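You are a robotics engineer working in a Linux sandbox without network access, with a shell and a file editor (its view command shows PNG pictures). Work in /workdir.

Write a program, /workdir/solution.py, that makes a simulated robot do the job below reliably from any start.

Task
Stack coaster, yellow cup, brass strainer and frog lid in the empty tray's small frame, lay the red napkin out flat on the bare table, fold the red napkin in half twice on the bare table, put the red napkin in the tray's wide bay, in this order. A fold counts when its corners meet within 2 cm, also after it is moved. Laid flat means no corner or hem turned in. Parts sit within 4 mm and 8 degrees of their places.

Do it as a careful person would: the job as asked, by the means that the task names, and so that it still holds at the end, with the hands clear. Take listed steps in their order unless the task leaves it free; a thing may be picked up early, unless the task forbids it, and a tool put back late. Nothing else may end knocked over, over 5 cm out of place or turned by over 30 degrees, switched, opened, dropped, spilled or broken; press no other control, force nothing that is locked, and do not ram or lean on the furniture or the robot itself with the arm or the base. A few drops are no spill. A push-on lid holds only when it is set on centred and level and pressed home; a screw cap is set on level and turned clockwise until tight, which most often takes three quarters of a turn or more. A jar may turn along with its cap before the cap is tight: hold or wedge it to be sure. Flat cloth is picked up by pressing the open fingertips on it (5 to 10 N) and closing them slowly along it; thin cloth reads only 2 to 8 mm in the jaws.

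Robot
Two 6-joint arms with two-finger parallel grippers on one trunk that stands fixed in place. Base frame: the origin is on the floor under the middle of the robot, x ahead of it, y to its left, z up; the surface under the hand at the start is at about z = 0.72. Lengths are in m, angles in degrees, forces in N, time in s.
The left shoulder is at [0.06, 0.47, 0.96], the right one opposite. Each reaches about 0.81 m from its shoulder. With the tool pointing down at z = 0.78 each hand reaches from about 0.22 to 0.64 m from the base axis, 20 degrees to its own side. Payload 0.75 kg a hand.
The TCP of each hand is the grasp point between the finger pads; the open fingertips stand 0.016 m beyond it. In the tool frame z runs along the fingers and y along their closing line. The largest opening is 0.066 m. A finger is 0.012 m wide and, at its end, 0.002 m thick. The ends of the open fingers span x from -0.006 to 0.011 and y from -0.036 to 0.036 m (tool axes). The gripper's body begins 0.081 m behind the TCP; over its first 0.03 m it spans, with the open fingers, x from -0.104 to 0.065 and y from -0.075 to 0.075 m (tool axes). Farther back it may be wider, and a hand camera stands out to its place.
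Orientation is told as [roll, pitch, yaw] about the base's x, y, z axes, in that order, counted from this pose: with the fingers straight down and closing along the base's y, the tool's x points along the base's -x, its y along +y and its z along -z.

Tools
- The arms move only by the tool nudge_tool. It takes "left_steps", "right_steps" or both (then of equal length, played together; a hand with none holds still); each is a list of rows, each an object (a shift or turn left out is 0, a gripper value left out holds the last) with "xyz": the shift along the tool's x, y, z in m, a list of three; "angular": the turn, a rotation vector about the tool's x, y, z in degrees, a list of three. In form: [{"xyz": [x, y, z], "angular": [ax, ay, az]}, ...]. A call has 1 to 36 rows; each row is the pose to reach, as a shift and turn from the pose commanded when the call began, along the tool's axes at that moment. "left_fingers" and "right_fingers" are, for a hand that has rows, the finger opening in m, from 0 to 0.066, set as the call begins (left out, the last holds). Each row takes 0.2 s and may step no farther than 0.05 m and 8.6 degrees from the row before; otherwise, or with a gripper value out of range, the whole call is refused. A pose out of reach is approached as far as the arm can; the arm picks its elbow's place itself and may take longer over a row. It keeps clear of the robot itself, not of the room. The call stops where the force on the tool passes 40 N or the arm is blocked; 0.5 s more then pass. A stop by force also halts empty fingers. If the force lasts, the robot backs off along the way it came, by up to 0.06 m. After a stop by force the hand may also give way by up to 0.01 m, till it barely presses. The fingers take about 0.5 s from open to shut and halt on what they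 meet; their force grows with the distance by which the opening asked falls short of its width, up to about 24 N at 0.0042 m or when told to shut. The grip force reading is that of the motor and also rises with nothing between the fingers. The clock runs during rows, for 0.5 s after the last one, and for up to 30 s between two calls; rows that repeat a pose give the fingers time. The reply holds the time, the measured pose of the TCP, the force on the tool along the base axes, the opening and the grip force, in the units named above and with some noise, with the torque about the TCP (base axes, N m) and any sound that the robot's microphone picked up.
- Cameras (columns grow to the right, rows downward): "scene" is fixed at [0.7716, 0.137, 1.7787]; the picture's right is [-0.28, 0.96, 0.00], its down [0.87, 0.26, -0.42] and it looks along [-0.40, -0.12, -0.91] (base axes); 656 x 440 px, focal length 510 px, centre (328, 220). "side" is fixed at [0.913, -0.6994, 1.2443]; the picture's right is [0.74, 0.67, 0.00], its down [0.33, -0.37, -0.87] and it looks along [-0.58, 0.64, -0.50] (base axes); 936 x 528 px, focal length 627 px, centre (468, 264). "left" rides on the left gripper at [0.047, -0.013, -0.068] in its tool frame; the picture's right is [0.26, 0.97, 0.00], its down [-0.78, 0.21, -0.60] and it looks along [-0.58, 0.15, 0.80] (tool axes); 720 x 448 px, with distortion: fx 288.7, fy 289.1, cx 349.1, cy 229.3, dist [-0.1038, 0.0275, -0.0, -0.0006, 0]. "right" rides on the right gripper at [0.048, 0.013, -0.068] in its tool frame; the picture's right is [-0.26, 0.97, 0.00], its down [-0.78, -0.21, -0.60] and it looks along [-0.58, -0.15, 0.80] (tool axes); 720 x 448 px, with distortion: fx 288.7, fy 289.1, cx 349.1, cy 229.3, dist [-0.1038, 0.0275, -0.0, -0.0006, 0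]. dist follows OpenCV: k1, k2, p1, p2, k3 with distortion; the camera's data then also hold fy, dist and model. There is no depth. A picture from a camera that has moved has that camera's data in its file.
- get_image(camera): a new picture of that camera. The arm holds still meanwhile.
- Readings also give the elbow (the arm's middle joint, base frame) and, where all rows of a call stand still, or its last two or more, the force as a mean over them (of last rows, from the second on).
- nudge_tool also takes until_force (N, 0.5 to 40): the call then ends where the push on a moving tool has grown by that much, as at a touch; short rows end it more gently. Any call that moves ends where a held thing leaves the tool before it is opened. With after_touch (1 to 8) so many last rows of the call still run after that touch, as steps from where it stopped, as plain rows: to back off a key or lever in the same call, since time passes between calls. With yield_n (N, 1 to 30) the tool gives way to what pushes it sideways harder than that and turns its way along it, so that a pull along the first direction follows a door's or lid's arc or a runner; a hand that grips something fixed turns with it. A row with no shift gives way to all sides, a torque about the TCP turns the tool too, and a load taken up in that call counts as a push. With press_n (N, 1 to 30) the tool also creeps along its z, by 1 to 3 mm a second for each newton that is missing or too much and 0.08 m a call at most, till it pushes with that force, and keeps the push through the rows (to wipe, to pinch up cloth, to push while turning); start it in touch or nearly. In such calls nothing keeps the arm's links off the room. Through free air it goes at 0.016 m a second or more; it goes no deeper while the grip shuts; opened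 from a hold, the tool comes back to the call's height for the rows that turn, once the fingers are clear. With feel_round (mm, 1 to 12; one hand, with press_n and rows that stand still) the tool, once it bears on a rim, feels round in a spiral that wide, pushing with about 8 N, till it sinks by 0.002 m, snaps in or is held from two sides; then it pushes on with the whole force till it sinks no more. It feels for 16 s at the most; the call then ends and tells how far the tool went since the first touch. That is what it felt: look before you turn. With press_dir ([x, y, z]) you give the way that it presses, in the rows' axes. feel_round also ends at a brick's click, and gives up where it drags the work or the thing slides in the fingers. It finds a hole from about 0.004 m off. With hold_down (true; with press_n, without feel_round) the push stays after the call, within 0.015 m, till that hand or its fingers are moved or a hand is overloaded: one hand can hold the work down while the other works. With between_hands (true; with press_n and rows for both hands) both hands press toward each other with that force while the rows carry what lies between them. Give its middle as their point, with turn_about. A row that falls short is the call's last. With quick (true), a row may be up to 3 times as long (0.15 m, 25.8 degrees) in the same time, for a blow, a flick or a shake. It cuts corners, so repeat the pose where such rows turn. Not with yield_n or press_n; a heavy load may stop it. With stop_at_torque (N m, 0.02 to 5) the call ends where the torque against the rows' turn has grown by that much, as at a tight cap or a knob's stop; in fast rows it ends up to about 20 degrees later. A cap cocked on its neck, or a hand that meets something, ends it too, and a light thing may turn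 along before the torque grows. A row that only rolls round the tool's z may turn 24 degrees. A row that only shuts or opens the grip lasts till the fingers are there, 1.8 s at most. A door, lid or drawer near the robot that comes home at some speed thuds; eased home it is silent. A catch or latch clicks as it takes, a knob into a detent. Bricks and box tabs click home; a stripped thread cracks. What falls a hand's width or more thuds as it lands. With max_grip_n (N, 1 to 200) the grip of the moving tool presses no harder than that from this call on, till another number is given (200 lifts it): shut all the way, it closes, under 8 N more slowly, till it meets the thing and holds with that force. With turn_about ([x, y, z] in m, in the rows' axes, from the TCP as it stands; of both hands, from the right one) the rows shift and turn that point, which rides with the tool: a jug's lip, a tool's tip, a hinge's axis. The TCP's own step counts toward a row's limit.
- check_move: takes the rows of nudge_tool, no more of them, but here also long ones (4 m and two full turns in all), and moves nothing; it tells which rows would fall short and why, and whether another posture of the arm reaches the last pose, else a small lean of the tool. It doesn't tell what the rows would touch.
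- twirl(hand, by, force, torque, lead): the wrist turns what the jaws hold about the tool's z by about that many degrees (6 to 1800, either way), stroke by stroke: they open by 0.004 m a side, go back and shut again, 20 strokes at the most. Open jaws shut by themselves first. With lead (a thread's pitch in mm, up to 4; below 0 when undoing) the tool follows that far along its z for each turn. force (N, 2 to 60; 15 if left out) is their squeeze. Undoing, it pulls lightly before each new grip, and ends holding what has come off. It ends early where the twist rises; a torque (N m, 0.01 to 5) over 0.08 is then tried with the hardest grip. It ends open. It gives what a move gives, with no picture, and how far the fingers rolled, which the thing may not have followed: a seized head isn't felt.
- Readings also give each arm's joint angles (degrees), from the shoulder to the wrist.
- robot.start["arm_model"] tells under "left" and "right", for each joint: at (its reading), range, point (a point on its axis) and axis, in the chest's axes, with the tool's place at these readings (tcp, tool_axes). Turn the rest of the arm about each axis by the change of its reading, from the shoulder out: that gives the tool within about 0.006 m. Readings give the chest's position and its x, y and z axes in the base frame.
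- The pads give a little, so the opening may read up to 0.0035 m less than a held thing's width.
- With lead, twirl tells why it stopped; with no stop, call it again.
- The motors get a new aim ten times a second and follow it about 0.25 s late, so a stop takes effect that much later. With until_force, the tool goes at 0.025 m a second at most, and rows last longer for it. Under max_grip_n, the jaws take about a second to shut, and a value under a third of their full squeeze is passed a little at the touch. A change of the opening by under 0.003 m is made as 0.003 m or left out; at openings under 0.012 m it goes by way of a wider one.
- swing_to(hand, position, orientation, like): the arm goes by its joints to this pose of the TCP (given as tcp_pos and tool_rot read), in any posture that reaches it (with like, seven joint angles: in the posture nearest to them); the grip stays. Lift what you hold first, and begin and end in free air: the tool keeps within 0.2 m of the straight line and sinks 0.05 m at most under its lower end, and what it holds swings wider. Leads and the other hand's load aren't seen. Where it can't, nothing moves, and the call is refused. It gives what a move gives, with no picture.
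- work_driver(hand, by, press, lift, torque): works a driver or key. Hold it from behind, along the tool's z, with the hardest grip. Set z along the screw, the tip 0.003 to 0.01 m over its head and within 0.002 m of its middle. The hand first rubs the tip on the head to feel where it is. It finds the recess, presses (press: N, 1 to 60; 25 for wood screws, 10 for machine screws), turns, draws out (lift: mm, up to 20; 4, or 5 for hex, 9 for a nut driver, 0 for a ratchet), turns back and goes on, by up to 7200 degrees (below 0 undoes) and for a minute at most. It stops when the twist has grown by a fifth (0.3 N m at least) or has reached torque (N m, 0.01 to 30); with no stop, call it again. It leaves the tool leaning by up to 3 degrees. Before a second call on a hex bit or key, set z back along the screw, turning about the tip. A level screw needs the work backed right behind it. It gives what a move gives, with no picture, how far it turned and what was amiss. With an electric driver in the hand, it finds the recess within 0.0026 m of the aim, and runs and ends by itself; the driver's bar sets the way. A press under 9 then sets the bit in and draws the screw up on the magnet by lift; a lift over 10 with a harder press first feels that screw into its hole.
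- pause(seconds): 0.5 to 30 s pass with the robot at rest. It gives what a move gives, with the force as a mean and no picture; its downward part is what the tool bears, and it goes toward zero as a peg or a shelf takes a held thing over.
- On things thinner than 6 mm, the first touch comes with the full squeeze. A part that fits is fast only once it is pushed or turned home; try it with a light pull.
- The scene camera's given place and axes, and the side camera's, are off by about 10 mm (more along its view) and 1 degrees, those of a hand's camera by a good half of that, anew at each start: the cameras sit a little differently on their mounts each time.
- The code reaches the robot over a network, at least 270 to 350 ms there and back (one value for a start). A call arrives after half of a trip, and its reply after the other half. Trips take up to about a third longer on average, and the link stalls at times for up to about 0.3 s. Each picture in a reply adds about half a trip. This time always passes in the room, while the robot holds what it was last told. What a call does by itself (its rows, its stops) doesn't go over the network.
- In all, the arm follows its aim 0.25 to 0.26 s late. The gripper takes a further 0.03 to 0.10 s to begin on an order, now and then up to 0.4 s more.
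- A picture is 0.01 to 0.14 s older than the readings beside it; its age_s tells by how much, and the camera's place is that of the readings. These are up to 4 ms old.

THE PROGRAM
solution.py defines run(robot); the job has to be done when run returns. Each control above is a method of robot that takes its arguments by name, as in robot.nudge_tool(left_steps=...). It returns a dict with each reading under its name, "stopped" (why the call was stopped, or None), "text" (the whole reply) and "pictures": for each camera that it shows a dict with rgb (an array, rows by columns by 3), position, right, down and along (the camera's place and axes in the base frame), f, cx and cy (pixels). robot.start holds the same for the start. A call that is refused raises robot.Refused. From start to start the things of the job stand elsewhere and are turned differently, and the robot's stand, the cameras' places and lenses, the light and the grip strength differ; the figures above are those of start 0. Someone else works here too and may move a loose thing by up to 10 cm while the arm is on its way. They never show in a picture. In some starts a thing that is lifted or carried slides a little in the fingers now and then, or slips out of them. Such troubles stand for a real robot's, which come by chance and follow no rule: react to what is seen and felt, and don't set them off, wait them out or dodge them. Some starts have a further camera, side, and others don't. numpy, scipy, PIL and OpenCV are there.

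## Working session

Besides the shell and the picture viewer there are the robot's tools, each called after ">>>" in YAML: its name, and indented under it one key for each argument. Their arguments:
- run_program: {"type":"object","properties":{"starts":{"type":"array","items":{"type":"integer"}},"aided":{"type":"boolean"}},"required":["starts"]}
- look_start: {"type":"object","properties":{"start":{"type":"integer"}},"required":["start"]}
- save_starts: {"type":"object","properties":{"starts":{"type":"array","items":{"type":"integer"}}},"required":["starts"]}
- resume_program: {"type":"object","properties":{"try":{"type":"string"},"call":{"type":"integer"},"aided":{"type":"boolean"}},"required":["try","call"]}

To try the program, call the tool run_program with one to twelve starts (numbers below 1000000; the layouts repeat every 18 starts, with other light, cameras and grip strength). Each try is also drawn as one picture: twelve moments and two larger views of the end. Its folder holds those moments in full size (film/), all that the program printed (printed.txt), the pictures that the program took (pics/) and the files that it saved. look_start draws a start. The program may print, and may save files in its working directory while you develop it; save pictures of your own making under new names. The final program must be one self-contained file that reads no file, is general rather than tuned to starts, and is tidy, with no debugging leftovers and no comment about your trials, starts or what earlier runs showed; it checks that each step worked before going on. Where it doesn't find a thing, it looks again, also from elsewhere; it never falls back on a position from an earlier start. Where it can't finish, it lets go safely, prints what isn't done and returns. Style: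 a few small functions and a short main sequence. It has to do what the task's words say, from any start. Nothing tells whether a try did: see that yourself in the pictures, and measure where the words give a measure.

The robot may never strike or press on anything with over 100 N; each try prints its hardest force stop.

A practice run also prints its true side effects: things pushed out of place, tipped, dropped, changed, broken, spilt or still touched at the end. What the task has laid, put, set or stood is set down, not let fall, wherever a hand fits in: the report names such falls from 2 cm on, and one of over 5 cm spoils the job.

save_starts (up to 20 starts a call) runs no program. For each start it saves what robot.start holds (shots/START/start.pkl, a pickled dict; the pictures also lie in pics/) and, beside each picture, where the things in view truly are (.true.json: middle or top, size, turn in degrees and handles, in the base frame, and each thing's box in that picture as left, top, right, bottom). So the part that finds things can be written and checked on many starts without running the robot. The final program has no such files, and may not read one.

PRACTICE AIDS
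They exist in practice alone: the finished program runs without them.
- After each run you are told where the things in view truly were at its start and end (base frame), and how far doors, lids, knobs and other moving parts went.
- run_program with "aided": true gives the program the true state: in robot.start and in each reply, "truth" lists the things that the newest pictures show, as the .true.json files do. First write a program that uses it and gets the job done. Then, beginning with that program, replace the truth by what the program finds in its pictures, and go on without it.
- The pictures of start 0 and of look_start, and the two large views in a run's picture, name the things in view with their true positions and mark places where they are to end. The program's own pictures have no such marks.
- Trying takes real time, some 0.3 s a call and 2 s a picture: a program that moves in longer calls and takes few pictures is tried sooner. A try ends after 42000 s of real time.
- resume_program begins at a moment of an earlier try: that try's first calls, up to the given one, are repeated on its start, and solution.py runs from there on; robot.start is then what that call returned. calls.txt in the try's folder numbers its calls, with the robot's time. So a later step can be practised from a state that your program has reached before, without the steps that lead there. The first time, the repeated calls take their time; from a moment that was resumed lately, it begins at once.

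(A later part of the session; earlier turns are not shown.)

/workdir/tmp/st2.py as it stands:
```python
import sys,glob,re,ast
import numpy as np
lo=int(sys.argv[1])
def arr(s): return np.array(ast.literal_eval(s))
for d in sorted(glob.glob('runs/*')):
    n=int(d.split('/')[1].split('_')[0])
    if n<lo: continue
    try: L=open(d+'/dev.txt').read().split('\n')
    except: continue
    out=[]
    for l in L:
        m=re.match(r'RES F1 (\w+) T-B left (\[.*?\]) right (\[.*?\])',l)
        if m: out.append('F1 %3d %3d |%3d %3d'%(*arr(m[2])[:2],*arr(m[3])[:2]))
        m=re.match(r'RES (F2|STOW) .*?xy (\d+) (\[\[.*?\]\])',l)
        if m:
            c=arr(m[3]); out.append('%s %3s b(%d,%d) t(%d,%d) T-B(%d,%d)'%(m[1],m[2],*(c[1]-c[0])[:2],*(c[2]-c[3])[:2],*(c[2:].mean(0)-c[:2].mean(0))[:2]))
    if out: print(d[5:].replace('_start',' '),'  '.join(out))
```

```bash
cd /workdir; cat src/a_base.py src/b1_room.py src/b2_robot.py
```

```text
"""Stacks a guest tea set in its tray, then lays out, folds and stows the napkin.

The scene camera finds things and checks each step; the hand cameras calibrate the arms
and measure close up. A hand's pose is that of the point between its fingertips.
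Lengths are in metres and angles in degrees unless a comment says otherwise.
"""
import copy
from collections import namedtuple
from contextlib import suppress
from functools import partial
from itertools import count, permutations, product, takewhile

import cv2
import numpy as np
from scipy import ndimage
from scipy.optimize import least_squares
from scipy.spatial.transform import Rotation

TABLE = 0.72                 # height of the table top
TIP = 0.016                  # fingertips beyond the TCP
OPEN = 0.066                 # largest finger opening
UP = np.array([0.0, 0.0, 1.0])


class Trouble(Exception):
    """A step that could not be done."""


# ---------------------------------------------------------------- geometry

def turn(vector):
    """Rotation matrix of a rotation vector in radians."""
    return cv2.Rodrigues(np.asarray(vector, float))[0]


def frame(rotation=np.eye(3), position=(0, 0, 0)):
    pose = np.eye(4)
    pose[:3, :3], pose[:3, 3] = rotation, position
    return pose


def level(position, yaw=0.0):
    return frame(turn(UP * np.radians(yaw)), position)


def hand_pose(tip, yaw=0.0, lean=0.0):
    """Fingers down, closing across the heading yaw and leaning toward it."""
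    return level(tip, yaw) @ frame(turn([0, -np.radians(lean), 0]) @ np.diag([-1.0, 1, -1]))


def aimed(target, yaw, lean, away):
    """A hand pose at a distance from the target, which then shows clear of the fingers in its camera."""
    return hand_pose(target, yaw, lean) @ frame(position=[0.3 * away - 0.014, 0, -away])


def shifted(pose, by):
    return frame(position=by) @ pose


def nudged(pose, change):
    """The pose after a shift and a turn (radians) about its own origin."""
    return frame(turn(change[3:]) @ pose[:3, :3], pose[:3, 3] + change[:3])


def tilted(pose, yaw, tilt):
    """The hand with its fingers swung toward a heading."""
    return nudged(pose, np.r_[0, 0, 0, -toward(yaw + 90) * np.radians(tilt)])


def apply(pose, points):
    return np.asarray(points) @ pose[:3, :3].T + pose[:3, 3]


def gap(a, b):
    """Shift and rotation vector (radians) from pose a to pose b, in base axes."""
    return b[:3, 3] - a[:3, 3], Rotation.from_matrix(b[:3, :3] @ a[:3, :3].T).as_rotvec()


def between(a, b, share):
    shift, spin = gap(a, b)
    return frame(turn(spin * share) @ a[:3, :3], a[:3, 3] + shift * share)


def norm(v):
    return np.linalg.norm(v, axis=-1)


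def dot(a, b):
    return np.sum(a * b, axis=-1)


def unit(v):
    return v / (norm(v)[..., None] + 1e-12)


def heading(v):
    return np.degrees(np.arctan2(v[1], v[0]))


def toward(yaw):
    return np.array([np.cos(np.radians(yaw)), np.sin(np.radians(yaw)), 0.0])


def wrap(angle, period=360):
    return (angle + period / 2) % period - period / 2


def at_height(point, height):
    return np.array([point[0], point[1], TABLE + height])


# ---------------------------------------------------------------- keeping clear

def hand_balls():
    """Balls that enclose a hand, fingers first: x, y, z and radius in its frame, and the side it opens to."""
    fingers = [(0, side * r / 2, -back, r, side) for back, r in ((.03, .009), (.055, .015), (.08, .021))
               for side in (-1, 1)]
    rail = [(x, y, -.11, .017, 0) for x in (-.015, .015) for y in (-.06, -.03, 0, .03, .06)]
    camera = [(x, y, -.093, .016, 0) for x in (.04, .053) for y in (-.012, .012)]
    rest = [(-.05, 0, -.125, .025, 0), (-.085, 0, -.125, .028, 0), (-.085, 0, -.15, .025, 0),
            (0, 0, -.15, .04, 0), (0, 0, -.19, .04, 0)]
    return np.array(fingers + rail + camera + rest)


class Room:
    """What the arms must keep clear of, and how far poses fail to."""

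    BALLS = hand_balls()
    RADII = np.r_[BALLS[:, 3], [.04] * 5]
    MARGIN = 0.007

    def __init__(self):
        self.boxes, self.edge = {}, None
        self.put("platform", [-.04, 0, .805], [.218, .62, .046])

    def put(self, name, middle, half, yaw=0.0):
        self.boxes[name] = (level(middle, yaw), np.array(half))

    def top_near(self, point, radius):
        """The height of the tallest thing on the table within a radius of a point."""
        return max([TABLE] + [pose[2, 3] + half[2] for pose, half in self.boxes.values() if norm(
            np.maximum(np.abs((point - pose[:3, 3]) @ pose[:3, :2]) - half[:2], 0)) <= radius])

    def bare(self, points, margin):
        """Whether all points lie on the bare table, with a margin to its edge and to the things on it."""
        return all(point[0] > self.edge + margin and self.top_near(point, margin) == TABLE for point in points)

    def arm_strain(self, arm, poses, width, stretch=0):
        """For a stack of poses: the centres of the arm's balls, and by how much each limit is passed."""
        elbow, wrist, angles = arm.posture(poses)
        local = self.BALLS[:, :3] + np.outer(self.BALLS[:, 4], [0, width / 2, 0])
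        hand = np.einsum("nij,kj->nki", poses[:, :3, :3], local) + poses[:, None, :3, 3]
        balls = np.hstack([hand, wrist[:, None] + (elbow - wrist)[:, None] * np.linspace(0, 1, 5)[:, None]])
        out, rise = norm((wrist - arm.shoulder)[:, None, :2]), wrist[:, 2:] - arm.shoulder[2]
        span = np.hypot(out, rise)
        down, aside = angles[:, 1:2] * np.cos(np.radians(angles[:, :1])), angles[:, 1:2] * np.sin(np.radians(angles[:, :1]))
        over = [span - 0.57 - stretch, 0.2 - span, (np.abs(angles[:, 1:]) - [118, 162]) / 500, (29 - down - np.hypot(aside, 10)) / 500,
                np.hypot(out - 0.302, np.minimum(rise - 0.047, 0)) - 0.294, (TABLE + self.MARGIN + self.RADII - balls[..., 2])[:, 6:]]
        for pose, half in self.boxes.values():
            beyond = np.abs((balls - pose[:3, 3]) @ pose[:3, :3]) - half
            over.append(self.RADII + self.MARGIN - norm(np.maximum(beyond, 0)) - np.minimum(beyond.max(-1), 0))
        return balls, np.hstack(over)

    def strain(self, poses, widths, moving):
        """By how much the moving arms pass each limit, for stacks of poses of one or both arms."""
        parts = [self.arm_strain(arm, poses[arm], widths[arm]) for arm in poses]
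        over = [part[1] for arm, part in zip(poses, parts) if arm in moving]
        if len(parts) == 2:
            apart = norm(parts[0][0][:, :, None] - parts[1][0][:, None]) - self.RADII - self.RADII[:, None]
            over.append((3 * self.MARGIN - apart.min(-1)) / 2)
        return np.maximum(np.hstack(over), 0)

    def ease(self, goals, widths, give, change=None):
        """Poses near the goals that pass no limit, the change that leads to them and the strain left.

        give tells, for each arm that may yield, how readily it does: the shift, then the turns
        about its heading, its closing line and the vertical.
        """
        scale = np.concatenate([np.r_[[g[0]] * 3, np.radians(g[1:])] for g in give.values()])
        last = np.zeros(len(scale)) if change is None else change
        change, probes = last, np.vstack([np.zeros(len(scale)), np.eye(len(scale)) * 0.01])

        def varied(changes):
            poses = {arm: np.repeat(goal[None], len(changes), 0) for arm, goal in goals.items()}
            for arm, part in zip(give, np.split(changes * scale, len(give), 1)):
                axes = level([0, 0, 0], heading(goals[arm][:3, 1]) - 90)[:3, :3]
                tilt, spin = (Rotation.from_rotvec(part[:, 3:] * share @ axes.T) for share in ([1, 1, 0], [0, 0, 1]))
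                poses[arm][:, :3, :3] = (spin * tilt).as_matrix() @ goals[arm][:3, :3]
                poses[arm][:, :3, 3] += part[:, :3]
            return poses

        for round_ in range(50):
            over = self.strain(varied(change + probes), widths, give) / 0.001
            slope = (over[1:] - over[0]) / 0.01
            step = np.linalg.solve(slope @ slope.T + np.eye(len(scale)), -slope @ over[0] - change + 0.5 * last)
            if norm(step) < 0.01:
                break
            change = change + step / max(1, norm(step) / (0.7 * 0.9 ** round_))
        poses = varied(change[None])
        return {arm: poses[arm][0] for arm in give}, change, self.strain(poses, widths, give).max()


# ---------------------------------------------------------------- the robot

# How readily a hand yields, as Room.ease takes it.
FREE = (0.01, 15, 15, 15)    # empty, in the air
HELD = (0, 15, 20, 15)       # with cloth in its fingers
TAUT = (0.002, 15, 20, 15)   # the same, where its place matters less
LEVEL = (0, 0, 15, 4)        # both fingertips at one height


class Arm:
    """Kinematics of one arm, with its lag and the errors that its readings do not show."""

    JOINTS = [0, 1, 3, 4, 5, 6]
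    # Spread of the errors: joint zeros (radians), base shift, camera shift and turn.
    SPREAD = np.array([.012, .008, .008, .04, .04, .05] + [.006] * 3 + [.004] * 3 + [.008] * 3)
    # How far friction lets each joint trail its command.
    PLAY = np.radians([.15, .65, .42, .1, .12, .1])

    def __init__(self, side, start):
        model, chest = start["arm_model"][side], np.array(start["chest position"])
        self.side = side
        self.zero = np.radians(model["at"])[self.JOINTS]
        self.limits = np.radians(model["range"])[self.JOINTS]
        self.points = np.array(model["point"])[self.JOINTS] + chest
        self.axes = unit(np.array(model["axis"])[self.JOINTS])
        tool = Rotation.from_matrix(np.array(model["tool_axes"]).T).as_matrix()
        self.tool = frame(tool, model["tcp"] + chest) @ frame(position=UP * TIP)
        self.shoulder = self.points[1]
        self.error, self.wood = np.zeros(len(self.SPREAD)), None
        self.floor = 0.0             # how high the fingertips seem to be when they touch the table
        self.note(start)
        self.play = np.zeros(6)
        self.take_stock()

    def note(self, reply):
        angles = Rotation.from_euler("xyz", reply[self.side + "_tool_rot"], degrees=True)
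        tcp = frame(angles.as_matrix() @ np.diag([-1.0, 1, -1]), reply[self.side + "_tcp_pos"])
        self.read = tcp @ frame(position=UP * TIP)
        self.joints = self.solve(self.read, np.radians(reply[self.side + "_joint angles"])[self.JOINTS])[0]
        self.width = reply[self.side + "_grip_width"]

    def take_stock(self):
        """Counts what the hand has missed so far as done, so that the next move makes up for it."""
        self.sent = self.chain(self.joints + self.play)[0]

    def chain(self, joints):
        """The hand's pose, and a point and the axis of each joint."""
        pose, points, axes = np.eye(4), [], []
        for point, axis, angle in zip(self.points, self.axes, joints - self.zero):
            points.append(apply(pose, point))
            axes.append(pose[:3, :3] @ axis)
            spin = turn(axis * angle)
            pose = pose @ frame(spin, point - spin @ point)
        return pose @ self.tool, np.array(points), np.array(axes)

    def solve(self, pose, joints):
        """Joint angles near the given ones for a pose, and how far they miss it."""
        for _ in range(25):
            now, points, axes = self.chain(joints)
            miss = np.concatenate(gap(now, pose))
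            if norm(miss) < 2e-5:
                break
            slope = np.hstack([np.cross(axes, now[:3, 3] - points), axes]).T
            step = slope.T @ np.linalg.solve(slope @ slope.T + 1e-4 * np.eye(6), miss)
            joints = np.clip(joints + step / max(1, 2 * norm(step)), *self.limits.T)
        return joints, norm(miss)

    def posture(self, poses):
        """For a stack of hand poses: elbows, wrists, and the wrist's swing, bend and roll in degrees."""
        fingers = poses[:, :3, 2]
        wrist = poses[:, :3, 3] - 0.216 * fingers
        span = norm(wrist - self.shoulder)[:, None]
        out = (wrist - self.shoulder) / span
        hinge = unit(np.cross(UP, out))
        along = (span ** 2 + 0.306 ** 2 - 0.3 ** 2) / (2 * span)
        elbow = self.shoulder + out * along + np.cross(out, hinge) * np.sqrt(np.maximum(0.306 ** 2 - along ** 2, 0))
        fore = unit(wrist - elbow)
        axis = unit(np.cross(fore, fingers))
        swing, roll, flat = (np.arctan2(dot(np.cross(a, b), about), dot(a, b)) for a, b, about in (
            (hinge, axis, fore), (axis, poses[:, :3, 1], fingers), (hinge, poses[:, :3, 1], fingers)))
        bend = np.arccos(np.clip(dot(fore, fingers), -1, 1))
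        return elbow, wrist, np.degrees([swing, bend, flat + wrap(roll - flat, 2 * np.pi)]).T

    def halfway(self, a, b):
        """A pose between two, on the way round that the wrist can roll."""
        outward = np.array([heading(pose[:3, 3] - self.shoulder) for pose in (a, b)])
        first, last = outward + wrap([heading(pose[:3, 1]) - 90 for pose in (a, b)] - outward)
        half = np.r_[0, 0, 0, UP * np.radians(last - first) / 2]
        return between(nudged(a, half), nudged(b, -half), 0.5)

    def true_pose(self, joints, error):
        return shifted(self.chain(joints + error[:6])[0], error[6:9])

    @property
    def pose(self):
        return self.true_pose(self.joints, self.error)

    @property
    def tip(self):
        return self.pose[:3, 3]

    def pressing(self, force):
        """The options that make a call press straight down."""
        return {"press_n": force, "press_dir": (-self.pose[2, :3]).tolist()}

    def outline(self):
        """Centres and radii of balls that cover the whole arm."""
        elbow, wrist, _ = self.posture(self.pose[None])
        links = np.vstack([np.linspace(wrist[0], elbow[0], 12), np.linspace(elbow[0], self.shoulder, 10)])
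        hand = Room.BALLS[:, :3] + np.outer(Room.BALLS[:, 4], [0, self.width / 2, 0])
        tips = [(0, side * self.width / 2, -back) for side in (-1, 1) for back in (.005, .017, .042)]
        return (np.vstack([apply(self.pose, np.vstack([hand, tips])), links]),
                np.r_[Room.BALLS[:, 3], [.005, .007, .012] * 2, [.03] * 12, [.045] * 10])

    def lead(self, poses):
        """Commands that take the hand truly through the poses, each with the joints' share of play."""
        joints, anchor, play, last, out = self.joints, self.joints, self.play, self.sent, []
        for pose in poses:
            joints = self.solve(shifted(pose, -self.error[6:9]), joints + self.error[:6])[0] - self.error[:6]
            moved = np.abs(joints - anchor) > 0.001
            play = np.where(moved, self.PLAY * np.sign(joints - anchor), play)
            anchor = np.where(moved, joints, anchor)
            command = self.chain(anchor + play)[0]
            shift, spin = gap(last, command)
            last = between(last, command, 1 / max(1, norm(shift) / 0.046, norm(spin) / 0.11))
            out.append((last, play))
        return out

    def row(self, command):
        """The step from the last command to this one, as nudge_tool takes it."""
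        step = frame(position=UP * TIP) @ np.linalg.inv(self.sent) @ command @ frame(position=-UP * TIP)
        return {"xyz": step[:3, 3].tolist(),
                "angular": Rotation.from_matrix(step[:3, :3]).as_rotvec(degrees=True).tolist()}


class Rig:
    """Both arms and the cameras."""

    def __init__(self, robot):
        self.robot = robot
        self.left, self.right = Arm("left", robot.start), Arm("right", robot.start)
        self.arms = (self.left, self.right)
        self.room, self.stand = Room(), Stand()
        self.slipped = False         # whether the last call ended with a part slipping out of the fingers

    def look(self, arm=None):
        """A new picture from a hand's camera, or else from the scene camera."""
        mount = arm or self.stand
        picture = self.robot.get_image(camera=mount.side)["pictures"][mount.side]
        return View(picture, mount, [other for other in self.arms if other is not arm])

    def strain(self, stations):
        """By how much both hands would pass their limits at these stations, all in all."""
        poses = {arm: np.array([station[arm] for station in stations]) for arm in self.arms}
        return norm(self.room.strain(poses, {arm: arm.width for arm in self.arms}, self.arms).max(0))

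    def ease(self, stations, give, grip=None):
        """The stations, changed so as to keep clear and in reach, and the worst strain that is left."""
        eased, change, worst = [], None, 0.0
        widths = {arm: arm.width if grip is None or arm not in stations[0] else grip for arm in self.arms}
        for goals in stations:
            poses, change, strain = self.room.ease(now(self.arms) | goals, widths, {arm: give for arm in goals}, change)
            eased.append(poses)
            worst = max(worst, strain)
        return eased, worst

    def steer(self, *stations, give=HELD, **options):
        """A move on which the hands turn aside as far as they must, and pass by a station that stops them."""
        way = fill([now(stations[0]), *stations], 0.04, 12)
        way, strain = self.ease(way, give, options.get("grip"))
        if strain > Room.MARGIN:
            raise Trouble("no clear way for the arms")
        for attempt in range(3):
            if (through := self.move(*way, **options)) or self.slipped:
                return through
            reached = np.argmin([sum(norm(arm.tip - goal[:3, 3]) for arm, goal in goals.items()) for goals in way])
            way = way[reached + 2:] or way[-1:]
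        return False

    def travel(self, goals, over=0.13, give=FREE, speed=0.17, **options):
        """Takes the hands up to a height over the table, across and down to their goals."""
        def raised(pose):
            return shifted(pose, UP * max(0, TABLE + over - pose[2, 3]))

        first, last = ({arm: raised(poses[arm]) for arm in goals} for poses in (now(goals), goals))
        halfway = {arm: arm.halfway(first[arm], last[arm]) for arm in goals}
        return self.steer(first, halfway, last, goals, give=give, speed=speed, **options)

    def move(self, *stations, speed=0.14, grip=None, free=True, **options):
        """Takes the hands through stations, each a pose for every moving arm. True unless stopped.

        What a free move misses, the next one makes up for; not so where a touch may hold it back.
        """
        arms = list(stations[0])
        dense = fill([now(arms), *stations], 0.2 * speed, 5.0)
        plans = {arm: arm.lead([station[arm] for station in dense]) for arm in arms}
        for first in range(0, len(dense), 27):
            part = {arm: plan[first:first + 27] for arm, plan in plans.items()}
            if not self.send({arm: [arm.row(pose) for pose, _ in plan] for arm, plan in part.items()}, grip, options):
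                return False
            for arm, plan in part.items():
                arm.sent, arm.play = plan[-1]
        for arm in arms:
            if free:
                arm.take_stock()
        return True

    def send(self, rows, grip, options):
        call = dict(options)
        for arm in rows:
            call[arm.side + "_steps"] = rows[arm]
            if grip is not None:
                call[arm.side + "_fingers"] = float(grip)
        try:
            reply = self.robot.nudge_tool(**call)
        except self.robot.Refused as refusal:
            raise Trouble(f"a move was refused ({refusal})")
        self.slipped = "left the tool" in (reply["stopped"] or "") and any(arm.width > .04 for arm in rows)
        short = bool(reply["stopped"]) or "out of reach" in reply["text"]
        for arm in self.arms:
            arm.note(reply)
            if reply["stopped"] or (arm in rows and (short or "press_n" in options)):
                arm.take_stock()
        return not short

    def lower(self, goals, hover=0.005, within=0.0012, point=(0, 0, 0)):
        """Stops over the goals to correct what a point of the hand misses, then goes down. False if held up."""
        def off(arm):
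            return norm(apply(arm.pose - goals[arm], point)[:2]) > within

        if not self.move(lifted(goals, hover), speed=0.045):
            return False
        for _ in range(4):
            if arms := list(filter(off, goals)):
                self.move({arm: shifted(goals[arm], UP * (arm.tip[2] - goals[arm][2, 3] - .0005)) for arm in arms})
        return self.move(goals, speed=0.02, free=False) and all(arm.tip[2] < goals[arm][2, 3] + .004 for arm in goals)

    def stay(self, arms, rows=1, grip=None, **options):
        self.send({arm: [{"xyz": [0, 0, 0]}] * rows for arm in arms}, grip, options)
        for arm in arms:
            arm.take_stock()

    def press(self, arm, force, rows, grip=None, **options):
        self.stay([arm], rows, grip, **arm.pressing(force), **options)


def now(arms):
    return {arm: arm.pose for arm in arms}


def lifted(poses, height):
    return {arm: shifted(pose, UP * height) for arm, pose in poses.items()}


def fill(stations, shift, spin):
    """The stations after the first, with more between them so that no step exceeds shift or spin."""
    dense = []
    for last, goals in zip(stations, stations[1:]):
        gaps = [gap(last[arm], goals[arm]) for arm in goals]
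        steps = max(1, int(np.ceil(max(max(norm(s) / shift, np.degrees(norm(r)) / spin) for s, r in gaps))))
        dense += [{arm: between(last[arm], goals[arm], (k + 1) / steps) for arm in goals} for k in range(steps)]
    return dense
```

```bash
cd /workdir; cat b.sh build.sh; cat dev/x44.py; cat tmp/lo.py; cat tmp/ed.py; diff -rq src bak/src_230
```

```text
#!/bin/sh
cd /workdir; rm -rf tmp/lock; mkdir tmp/lock; ./build.sh dev/st.py dev/pt.py dev/log3.py dev/var.py dev/x44.py "$@"
#!/bin/sh
# usage: build.sh [dev main]; without argument: the final program
cd /workdir
if [ -n "$1" ]; then cat src/*.py dev/hooks.py "$@" > solution.py; else cat src/*.py > solution.py; fi
python3 -m py_compile solution.py && wc -l solution.py
cat src/*.py | grep -oE "^(def|class) \w+|^[A-Za-z_]+ =" | sort | uniq -d | sed "s/^/DUPLICATE /"
def slk(rig):
    goal=now(rig.arms); u=unit(rig.left.tip-rig.right.tip)
    for k in range(20):
        d=norm(rig.left.tip-rig.right.tip)
        goal[rig.left]=shifted(goal[rig.left],goal[rig.right][:3,3]+u*(d-.005)-goal[rig.left][:3,3])
        rig.move(goal); e=norm(rig.left.tip-rig.right.tip); log('RES slk',round(e*1000,1),round((e-d)*1000,1),mm(rig.right.tip-goal[rig.right][:3,3]))
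        if e<d-.003: break
def rel(rig,wl=.026,wr=.012,order='both',way=.083,z=0,speed=.04):
    G=(.002,15,20,15); Y=toward(90)
    if z: rig.steer({rig.right:shifted(rig.right.pose,UP*z)},give=G,speed=.04,free=False)
    for arms in {'both':[rig.arms],'rl':[[rig.right],[rig.left]],'lr':[[rig.left],[rig.right]]}[order]:
        for a in arms[::-1]: rig.stay([a],grip=wl if a is rig.left else wr)
        DBG('off',rig.right); rig.look(rig.right)
        for sh in (.3,.7):
            rig.steer({a:shifted(a.pose,Y*way*sh) for a in arms},give=G,speed=speed); DBG('off',rig.right); rig.look(rig.right)
    rig.steer(lifted(now(rig.arms),.07),give=FREE); DBG('off',rig.right); rig.look(rig.right)
def run(robot):
    P.update(popq() if robot.start['t']>1 else variant(robot)); log('RES P',P)
    R,rig,tag,X=begin(robot,P.get('force')); HAS.update(rig=rig,o1=X.get('o1'))
    try:
        if 'x' in P: eval(P['x']); dump(R); return
        if tag is None:
            survey(rig)
            for p in PARTS: stack(rig,p)
            park(rig); rig.look(); log('RES final',[trel(p)[:2] for p in PARTS]); sv('stacked'); tag='stacked'
        if tag in('stacked','laid'): lay_out(rig); fold_once(rig); tag='t1'
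        if tag=='t1':
            if not overview(rig).fills(.283,.143,.035): raise Trouble('F1')
            fold_again(rig)
            if not overview(rig).fills(.145,.14,.04): raise Trouble('F2')
        try: stow(rig)
        finally: look_over(rig); h_stow(0,rig)
    except Trouble as e: log('RES Trouble',e); tc()
    except Exception: log('RES Error',traceback.format_exc()[-600:])
    dump(R)
from lib import *
import re
for d in sorted(glob.glob('runs/21[7-9]_*')+glob.glob('runs/22[1-9]_*')):
    try: L=open(d+'/dev.txt').read().split('\n')
    except: continue
    sp=[i for i,l in enumerate(L) if re.match(r'RES +spread',l)]; ns=[]
    for i in sp:
        q=[int(l.split()[0][1:]) for l in L[i:] if re.match(r'#\d+ pic.*scene',l)]
        if q: ns.append(q[0])
    if not ns: continue
    try: rig,V=loadcal(d,statefor(d),ns)
    except Exception as e: continue
    for v,i in zip(V,sp):
        o=Outline(v, np.array([rig.room.edge + .2, TRAY.place[1] - .3]), 0.5, .003); c=o.corners(); size=np.array(sorted(cv2.minAreaRect(o.rim[:, :2].astype(np.float32))[1]))
        nxt=[l for l in L[i+1:] if re.match(r'RES +(laid|hem|Trouble)',l)][0]; laid='laid' in nxt
        op,e=lies_open(rig.room,o),dog_ear(o)
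        if not(laid and op and not e) or min(norm(c-np.roll(c,2,0)))<.356: print(d[5:],v.n,op,e and ((e[1]-e[0])*1000).round()[:2],(size*1000).round(),round(o.area,4),(norm(c-np.roll(c,2,0))[:2]*1000).round(),nxt[4:75] if laid else L[i][5:50])
def rep(f,*pairs):
    f='/workdir/'+(f if '/' in f else 'src/'+f+'.py'); s=open(f).read()
    for a,b in zip(pairs[::2],pairs[1::2]):
        assert s.count(a)==1,(f,s.count(a),a)
        s=s.replace(a,b)
    open(f,'w').write(s)
def fn(f,name,new):
    """replaces a top-level function"""
    import re
    f='/workdir/'+(f if '/' in f else 'src/'+f+'.py'); s=open(f).read(); m=re.search(rf'^def {name}\(.*?(?=\n\n\n|\n*\Z)',s,re.S|re.M); assert m,name
    open(f,'w').write(s[:m.start()]+new.strip('\n')+s[m.end():] if new else s[:m.start()]+s[m.end():].lstrip('\n'))
```

```bash
cd /workdir; cat src/e_stack.py; grep -l "no clear way" runs/2[12]*/dev.txt runs/230*/dev.txt | wc -l;  grep -h "no clear way" runs/2[12]*/dev.txt runs/230*/dev.txt | cut -c1-150 | sort | uniq -c
```

```text
# ---------------------------------------------------------------- the stack

# Height of the fingertips over a part's foot when it is held, and of its foot over the table in the stack.
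GRIP = {COASTER: .0038, CUP: .031, STRAINER: .0235, LID: .0035}
SEAT = {COASTER: .006, CUP: .020, STRAINER: .048, LID: .0735}
# How much of a part's outline shows clearly when it sits in its place.
CLEARLY = {COASTER: .62, CUP: .6, STRAINER: .55, LID: .5}
NO_WAY = 1e4


def seat(part):
    """The part's pose in the stack."""
    return TRAY.pose @ frame(position=[0, -.094, SEAT[part]])


def grip_pose(part, place, yaw, lean):
    sine = np.sin(np.radians(lean))
    return hand_pose(place + UP * (GRIP[part] + .007 * abs(sine)) + toward(yaw) * .006 * sine, yaw, lean)


def easiest(rig, arm, part, pose, lean, slack=0, stretch=0):
    """The heading at which the arm grips a part in this pose most easily, and what that costs."""
    outward = heading(pose[:3, 3] - arm.shoulder)
    turns = np.arange(-90, 91, 10) if part.round else np.add.outer([0, 180], [-slack, 0, slack]).ravel()
    yaws = outward + wrap(turns + (0 if part.round else heading(pose[:3, 0]) - outward))
    poses = [shifted(grip_pose(part, pose[:3, 3], yaw, lean), UP * rise) for yaw in yaws for rise in (0, .05)]
    over = rig.room.arm_strain(arm, np.array(poses), OPEN, stretch)[1].reshape(len(yaws), -1).max(1)
    costs = 3000 * np.maximum(over + .012, 0) + np.abs(yaws - outward) / 10 + NO_WAY * (over > .003)
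    costs += 0 if part.round else 2 * np.abs(wrap(turns, 180))
    return costs.min(), yaws[costs.argmin()]


def plan_grip(rig, part, start, goal, stretch=0):
    """The cost, arm, lean and headings of the best grip to take a part up and set it down at the goal."""
    plans = []
    for arm in rig.arms:
        for lean in range(-40, 56 if part is CUP else 46, 5):
            cost, taken = easiest(rig, arm, part, start, lean, 9, stretch)
            more, put = easiest(rig, arm, part, goal, lean)
            plans.append((cost + more + abs(lean - 5) + 20 * (arm is rig.right), arm, lean, taken, put))
    return min(plans, key=lambda plan: plan[0])


def find_again(rig, part):
    """Looks for a part that is not where it was, first with the scene camera, then with the hands'."""
    for view in lookouts(rig, look_over(rig)):
        for pose in find_parts(view, [part], DISH.place - [.25, .1, 0], TRAY.place + [.38, .2, 0]).values():
            stacked = norm((pose - seat(part))[:2, 3]) < .03
            rise = (SEAT[part] if stacked else .007) * (rig.room.top_near(pose[:3, 3], 0) > TABLE)
            if part.seek([view], shifted(pose, UP * rise), part.LYING / 6) > 0.3:
                return
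    raise Trouble(f"cannot find the {part.name}")


def still_there(part, view):
    """Refines a part's place in a picture. False if it is not to be seen near where it was."""
    before = part.pose
    return part.seek([view], before, part.LYING / 6) > 0.25 + 12 * norm(part.place - before[:3, 3])


def holds(arm):
    return 0.046 < arm.width < 0.059


def take(rig, arm, part, yaw, lean):
    """Looks at a part on the way down to it, grips and lifts it. False if it had moved or is not held."""
    for rise in (.1, .02 + part.height):
        pose = shifted(grip_pose(part, part.place, yaw, lean), UP * rise)
        rig.travel({arm: pose if rise < .1 else aimed(pose[:3, 3] - UP * rise, yaw, lean, rise)},
                   over=.13 * (rise == .1), grip=OPEN)
        if part.place[2] < TABLE + .04 and not still_there(part, rig.look(arm)):
            return False
    goal = {arm: grip_pose(part, part.place, yaw, lean)}
    if rig.move(lifted(goal, .025), speed=0.07) and rig.lower(goal, within=.002):
        rig.stay([arm], grip=0, max_grip_n=22)
    across = level([0, 0, 0], heading(arm.pose[:3, 1]) - 90)
    centred = part.place + across[:3, 1] * ((arm.tip - part.place) @ across[:3, 1])
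    part.in_hand = np.linalg.inv(arm.pose) @ shifted(across, centred)
    rig.move(lifted(now([arm]), .025), speed=0.06, grip=None if holds(arm) else OPEN)
    return holds(arm)


def in_hand(rig, arm, part):
    """Measures how the part sits in the fingers."""
    part.put(arm.pose @ part.in_hand, part.LOOSE * (1 if part.round else np.array([1, .3, 1, .2, 1, .3])))
    if part.fit([rig.look(arm)], (24, 16, 10, 6, 4, 3)) > 0.25:
        part.in_hand = np.linalg.inv(arm.pose) @ part.pose


def carry(rig, arm, part, end):
    """Takes the held part to just above the hand's end pose, on the lowest way round or over the other things."""
    def route(aside):
        bend = {arm: shifted(arm.halfway(arm.pose, end), np.cross(unit(end[:3, 3] - arm.tip), UP) * aside)}
        way = [now([arm]), *fill([now([arm]), bend, {arm: end}], 0.02, 12)]
        feet = np.array([(station[arm] @ part.in_hand)[:3, 3] for station in way])
        rises = np.array([min(rig.room.top_near(foot, part.half.max() + .03) - TABLE, .085) for foot in feet]) + .018
        way, strain = rig.ease([lifted(*pair) for pair in zip(way, TABLE + rises - feet[:, 2])], give)
        return rises.sum() + 100 * max(strain, .002) + (feet[1:, 0].min() < rig.room.edge + .05), way

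    give = (0.003, 10, 10, 5)
    rig.steer(*min(map(route, (0, .05, -.05, .1, -.1)), key=lambda option: option[0])[1], give=give, speed=0.12)


def set_down(rig, arm, part, goal, yaw):
    """Carries the held part to its goal and sets it down there. False if it is lost on the way."""
    def hand(rise):
        spin = yaw + 90 - heading((goal @ np.linalg.inv(part.in_hand))[:3, 1])
        spin = spin if part.round else 180 * round(spin / 180)
        return {arm: shifted(goal @ level([0, 0, 0], spin) @ np.linalg.inv(part.in_hand), UP * rise)}

    carry(rig, arm, part, hand(0)[arm])
    clear = rig.room.top_near(goal[:3, 3], 0) - goal[2, 3]
    for rise in (.024, .012):
        if not holds(arm):
            rig.stay([arm], grip=OPEN)
            return False
        rig.move(hand(clear + rise), speed=0.06)
        in_hand(rig, arm, part)
    for attempt in range(3):
        rig.lower(end := hand(.002 * (part is LID)), min(clear, .003) + .005, .0008, part.in_hand[:3, 3])
        if norm((arm.pose @ part.in_hand - goal)[:2, 3]) < .0014:
            break
    part.put(arm.pose @ part.in_hand)
    if arm.tip[2] > end[arm][2, 3] + .0025:
        rig.move(now([arm]))
    rig.stay([arm], grip=arm.width + .008)
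    rig.move(lifted(now([arm]), .02), speed=0.04)
    rig.move(lifted(now([arm]), .03), grip=OPEN)
    return True


def drag(rig, part, goal):
    """Draws a flat part over the table with shut fingertips."""
    arm = rig.left
    touch = unit(at_height(arm.shoulder - part.place, -TABLE)) * .01 + UP * part.hull[:, 2].max()
    outward, places = heading(part.place - arm.shoulder), np.linspace(part.place, goal[:3, 3], 5)
    way, strain = min((rig.ease([{arm: hand_pose(place + touch, outward + side, 30)} for place in places], HELD, 0)
                       for side in (0, 45, 90)), key=lambda way: max(way[1], .002))
    if strain > Room.MARGIN:
        raise Trouble(f"cannot reach the {part.name}")
    rig.travel({arm: way[0][arm] @ frame(position=[.01, 0, -.07])}, grip=OPEN)
    if still_there(part, rig.look(arm)):
        rig.move(lifted(way[0], .02), lifted(way[0], .003), grip=0, speed=0.04)
        rig.press(arm, 4, 4)
        rig.move(*[lifted(station, arm.tip[2] - way[0][arm][2, 3]) for station in way[1:]], speed=0.04, **arm.pressing(4))
        rig.steer(lifted(now([arm]), .04), speed=0.08)


def bring_nearer(rig, part):
    """Moves a part that no hand can take to the stack to a free spot from which one can."""
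    options = []
    for way in range(90, 300, 30):
        for distance in np.arange(.025, .23, .025):
            goal = shifted(part.pose, toward(way) * distance)
            if max(rig.room.top_near(point, .012) for point in apply(goal, part.hull[4::9])) == TABLE:
                cost, *plan = plan_grip(rig, part, part.pose, goal, .018) if part.round else [0]
                options.append((cost + plan_grip(rig, part, goal, seat(part))[0] + 200 * distance, goal, plan))
            elif not part.round:
                break
    cost, goal, plan = min(options, key=lambda option: option[0], default=(NO_WAY, None, None))
    if cost >= NO_WAY:
        raise Trouble(f"cannot reach the {part.name}")
    if part.round:
        shift(rig, part, goal, *plan)
    else:
        drag(rig, part, goal)


def shift(rig, part, goal, arm, lean, taken, put):
    park(rig, [other for other in rig.arms if other is not arm])
    return take(rig, arm, part, taken, lean) and set_down(rig, arm, part, goal, put)


def seated(rig, arm, part, attempt):
    """Measures a part on the stack from two sides, and tells whether it sits in its place."""
    goal, views = seat(part), []
    outward = heading(goal[:3, 3] - arm.shoulder)
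    for side in (-45, 35):
        rig.travel({arm: aimed(goal[:3, 3] + UP * part.height, outward + side, 0, .085)}, over=0)
        views.append(rig.look(arm))
    TRAY.put(TRAY.pose, TRAY.LYING / 4)
    TRAY.fit([view.without(part) for view in views])
    shape, sway = BORE if part is STRAINER else part, .12 if part is CUP else .005
    shape.put(seat(part), np.array([.003, .003, .001, sway, sway, .03]))
    clear = shape.fit(views, (8, 5, 4, 3)) > CLEARLY[part] - .05 * min(attempt, 3)
    centred = norm(shape.error[:2]) < .0028 + .0002 * attempt
    good = clear and centred and norm(shape.error[3:5]) < .056 and abs(shape.error[5]) < .02
    if not good:
        shape.seek(views, seat(part), part.LOOSE * [1, 1, .3, 1, 1, 2])
    part.put(level(apply(shape.pose, UP * part.height) - UP * part.height, shape.yaw))
    return good


def stack(rig, part):
    """Puts one part on the stack."""
    mark(rig.room, *PARTS)
    del rig.room.boxes[part.name]
    put_down = count()
    for attempt in range(10):
        cost, *plan = plan_grip(rig, part, part.pose, seat(part))
        if cost >= NO_WAY:
            bring_nearer(rig, part)
        if cost >= NO_WAY or not shift(rig, part, seat(part), *plan):
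            find_again(rig, part)
        elif seated(rig, plan[0], part, next(put_down)):
            return mark(rig.room, part)
    raise Trouble(f"the {part.name} does not sit in its place")
6
      3 RES Trouble no clear way for the arms
      1 RES close_ups Trouble no clear way for the arms
      2 RES fold_again Trouble no clear way for the arms
      3 RES tow Trouble no clear way for the arms
```

```bash
cd /workdir; python3 tmp/st2.py 224 | cut -c1-220
```

```text
224 276 F1   5  11 |  9  17  F2  72 b(4,9) t(-6,6) T-B(6,-64)  STOW  82 b(1,5) t(-2,8) T-B(-18,-73)
224 278 F1   9   6 |  8  15  F2  19 b(10,4) t(-8,3) T-B(-6,12)  STOW  19 b(10,-8) t(-1,4) T-B(-10,5)
224 279 F1   7  12 |  6  11  F2 287 b(7,12) t(6,11) T-B(-17,-274)
224 280 F1   5   8 | 10  10  F2 286 b(5,9) t(9,10) T-B(-11,-277)
224 281 F1   3   9 |  9   8  F2  14 b(5,8) t(-4,8) T-B(-1,6)  STOW  13 b(0,10) t(5,8) T-B(-3,-3)
224 282 F1   5   5 |  5   8  F2  15 b(5,3) t(-8,4) T-B(-8,-3)  STOW  23 b(6,2) t(-14,9) T-B(-13,-2)
224 283 F1   7  11 |  4  11  F2  13 b(7,8) t(-9,7) T-B(5,1)  STOW  14 b(0,12) t(1,6) T-B(-5,-4)
224 284 F1  13  14 | -5  14  F2  38 b(13,8) t(-25,0) T-B(5,-32)  STOW  34 b(-8,10) t(-21,3) T-B(3,-22)
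224 285 F1   2   9 |  9  12  F2  11 b(3,6) t(-8,8) T-B(-2,2)  STOW 236 b(14,-10) t(4,2) T-B(16,230)
224 286 F1   4  14 |  8  16  F2  15 b(3,15) t(4,2) T-B(-3,2)  STOW  18 b(-4,16) t(5,5) T-B(-5,-7)
224 287 F1   6  13 | -6  24  F2  17 b(5,10) t(-7,10) T-B(11,-3)  STOW  36 b(0,11) t(1,12) T-B(8,-24)
224 288 F1  10   9 |  6  12  F2  15 b(10,8) t(-4,1) T-B(-6,10)  STOW  12 b(2,10) t(4,8) T-B(-8,4)
225 248 F1   8   8 |  7  13  F2  15 b(9,7) t(-8,8) T-B(3,-7)  STOW  18 b(14,-8) t(0,4) T-B(-2,-12)
225 261 F1  11  35 | 13  14  F2  81 b(0,32) t(1,-22) T-B(4,-54)  STOW  61 b(-38,47) t(9,2) T-B(14,9)
225 279 F1  10   6 | 10  10  F2  23 b(8,8) t(-6,-4) T-B(16,-12)  STOW  41 b(-2,12) t(8,-26) T-B(8,-20)
225 280 F1 -12  -7 |-21   8  F2  53 b(-8,-7) t(-46,5) T-B(-26,-1)  STOW 236 b(7,-156) t(-82,-69) T-B(55,104)
225 287 F1   7  12 |  3   7  F2  16 b(6,11) t(-12,11) T-B(-2,-1)  STOW  20 b(1,8) t(1,9) T-B(-5,-11)
225 289 F1   4  20 |  2  20  F2  17 b(8,13) t(-7,-1) T-B(8,-9)  STOW  16 b(14,-10) t(0,-8) T-B(-4,-2)
225 290 F1 107  -7 |  1 -21  F2 107 b(94,3) t(-20,36) T-B(46,-14)  STOW 131 b(100,86) t(-51,48) T-B(39,2)
225 291 F1   7  12 |  7  13  F2  25 b(9,1) t(-22,2) T-B(9,-4)  STOW  30 b(2,0) t(18,25) T-B(3,-17)
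225 292 F1   2  44 | 12  25  F2  53 b(2,53) t(-7,2) T-B(-3,5)  STOW  74 b(-1,74) t(0,-1) T-B(11,4)
225 293 F1   3   2 |-14  20  F2  14 b(1,0) t(-14,-1) T-B(0,-11)  STOW  92 b(-44,34) t(7,-10) T-B(1,66)
225 294 F1  15   7 | -1  22  F2  25 b(18,7) t(2,-16) T-B(10,6)  STOW 129 b(-29,8) t(29,-26) T-B(79,89)
225 296 F1   8   7 |  6  11  F2  19 b(6,7) t(-4,6) T-B(10,9)  STOW 194 b(10,10) t(5,14) T-B(25,180)
226 289 F1   7   8 |  6  11  F2  13 b(8,6) t(-8,10) T-B(2,5)  STOW   9 b(-1,9) t(4,7) T-B(-4,1)
226 290 F1  14  14 | 13  12  F2  16 b(15,7) t(-4,0) T-B(4,4)  STOW  15 b(15,5) t(-2,6) T-B(0,-3)
226 292 F1   9   6 |  7  15  F2  10 b(8,5) t(-10,4) T-B(2,3)  STOW  17 b(-2,9) t(2,6) T-B(0,-9)
226 296 F1  13  34 |  8  12  F2  72 b(11,34) t(-8,72) T-B(-1,-10)  STOW 135 b(-2,29) t(75,90) T-B(-32,-57)
226 299 F1   5  13 |  6  16  F2  35 b(-3,15) t(5,-2) T-B(7,26)  STOW  97 b(22,64) t(8,-16) T-B(2,57)
226 302 F1   4  14 |  7  11  F2  21 b(7,10) t(-7,8) T-B(-5,12)  STOW  25 b(-17,19) t(-2,10) T-B(4,-3)
226 303 F1  -5  36 | 23  34  F2  33 b(-6,31) t(25,-16) T-B(-8,0)  STOW 172 b(-7,40) t(42,-15) T-B(41,144)
226 304 F1 -14  20 |  4  21  F2  33 b(-13,20) t(-5,-11) T-B(-13,13)  STOW 149 b(7,44) t(4,0) T-B(-5,128)
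226 306 F1   8   9 |  5   9  F2  23 b(6,10) t(1,-2) T-B(-2,18)  STOW  23 b(-1,14) t(8,-1) T-B(-8,12)
227 307 F1   9   9 |  9  15  F2  17 b(7,10) t(-4,-3) T-B(10,1)  STOW  25 b(10,-3) t(-1,-4) T-B(14,-13)
227 309 F1   9  13 |  2  12  F2  85 b(13,5) t(-32,3) T-B(1,-81)  STOW 107 b(9,-2) t(-10,11) T-B(-26,-99)
227 311 F1   6   9 |  7  10  F2  20 b(4,8) t(-6,4) T-B(-2,14)  STOW  16 b(-1,7) t(3,5) T-B(-7,9)
227 312 F1  29  -1 |  1   1  F2  34 b(28,4) t(-19,11) T-B(10,0)  STOW  24 b(10,-1) t(-8,17) T-B(-2,-15)
227 315 F1  21   9 |  9  15  F2  95 b(12,0) t(-35,46) T-B(-23,-72)  STOW 128 b(96,-85) t(101,48) T-B(-14,15)
227 316 F1   8   5 |  4  11  F2  91 b(6,5) t(3,5) T-B(-21,-83)  STOW  44 b(-2,7) t(16,-4) T-B(-32,14)
227 318 F1   8   9 |  6  11  F2  20 b(6,9) t(-11,16) T-B(0,-7)  STOW  20 b(0,9) t(-4,9) T-B(-8,-11)
227 319 F1   8   9 |  5  12  F2  13 b(7,8) t(-9,2) T-B(0,8)  STOW  10 b(-2,10) t(1,6) T-B(-6,-1)
227 320 F1   5  13 |  9  10  F2  13 b(5,9) t(-2,3) T-B(2,7)  STOW  10 b(-2,10) t(3,5) T-B(-5,0)
227 321 F1   4  13 |  8  10  F2  20 b(4,10) t(-7,5) T-B(-5,11)  STOW  13 b(-1,12) t(0,7) T-B(-7,1)
227 323 F1   6  13 |  5  10  F2  16 b(5,12) t(-4,7) T-B(1,6)  STOW  16 b(3,5) t(0,9) T-B(-7,-7)
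230 324 F1   7   5 |  3   7  F2  19 b(6,7) t(-11,5) T-B(8,8)  STOW  13 b(-3,13) t(4,4) T-B(-2,5)
230 326 F1   6  16 |  9  14  F2  18 b(2,14) t(1,-1) T-B(15,0)  STOW  25 b(2,10) t(0,4) T-B(12,-16)
230 327 F1  -4  40 |  7  25  F2 108 b(-24,34) t(-31,72) T-B(13,-47)  STOW 223 b(-4,30) t(8,-16) T-B(-2,200)
230 328 F1   6  16 |  5  16  F2  18 b(5,15) t(-7,3) T-B(13,-3)  STOW  14 b(-2,14) t(-1,-1) T-B(-3,-3)
230 331 F1  20  19 |  5   9  F2  45 b(21,19) t(-12,15) T-B(27,9)  STOW  33 b(11,21) t(0,10) T-B(20,5)
230 332 F1  10   7 |  9  13  F2  18 b(8,7) t(-13,10) T-B(7,5)  STOW   9 b(0,8) t(1,8) T-B(0,2)
230 334 F1  18   3 |-15  36  F2  24 b(18,1) t(-6,11) T-B(10,-6)  STOW  30 b(3,7) t(0,14) T-B(8,-19)
230 335 F1   5  10 |  2  11  F2  18 b(5,9) t(-11,4) T-B(7,-9)  STOW  20 b(3,4) t(2,1) T-B(0,-17)
230 340 F1  13   6 |  9  11
230 349 F1   5  15 |  7  11  F2  15 b(5,11) t(-7,8) T-B(7,4)  STOW  16 b(-7,16) t(2,8) T-B(3,2)
```

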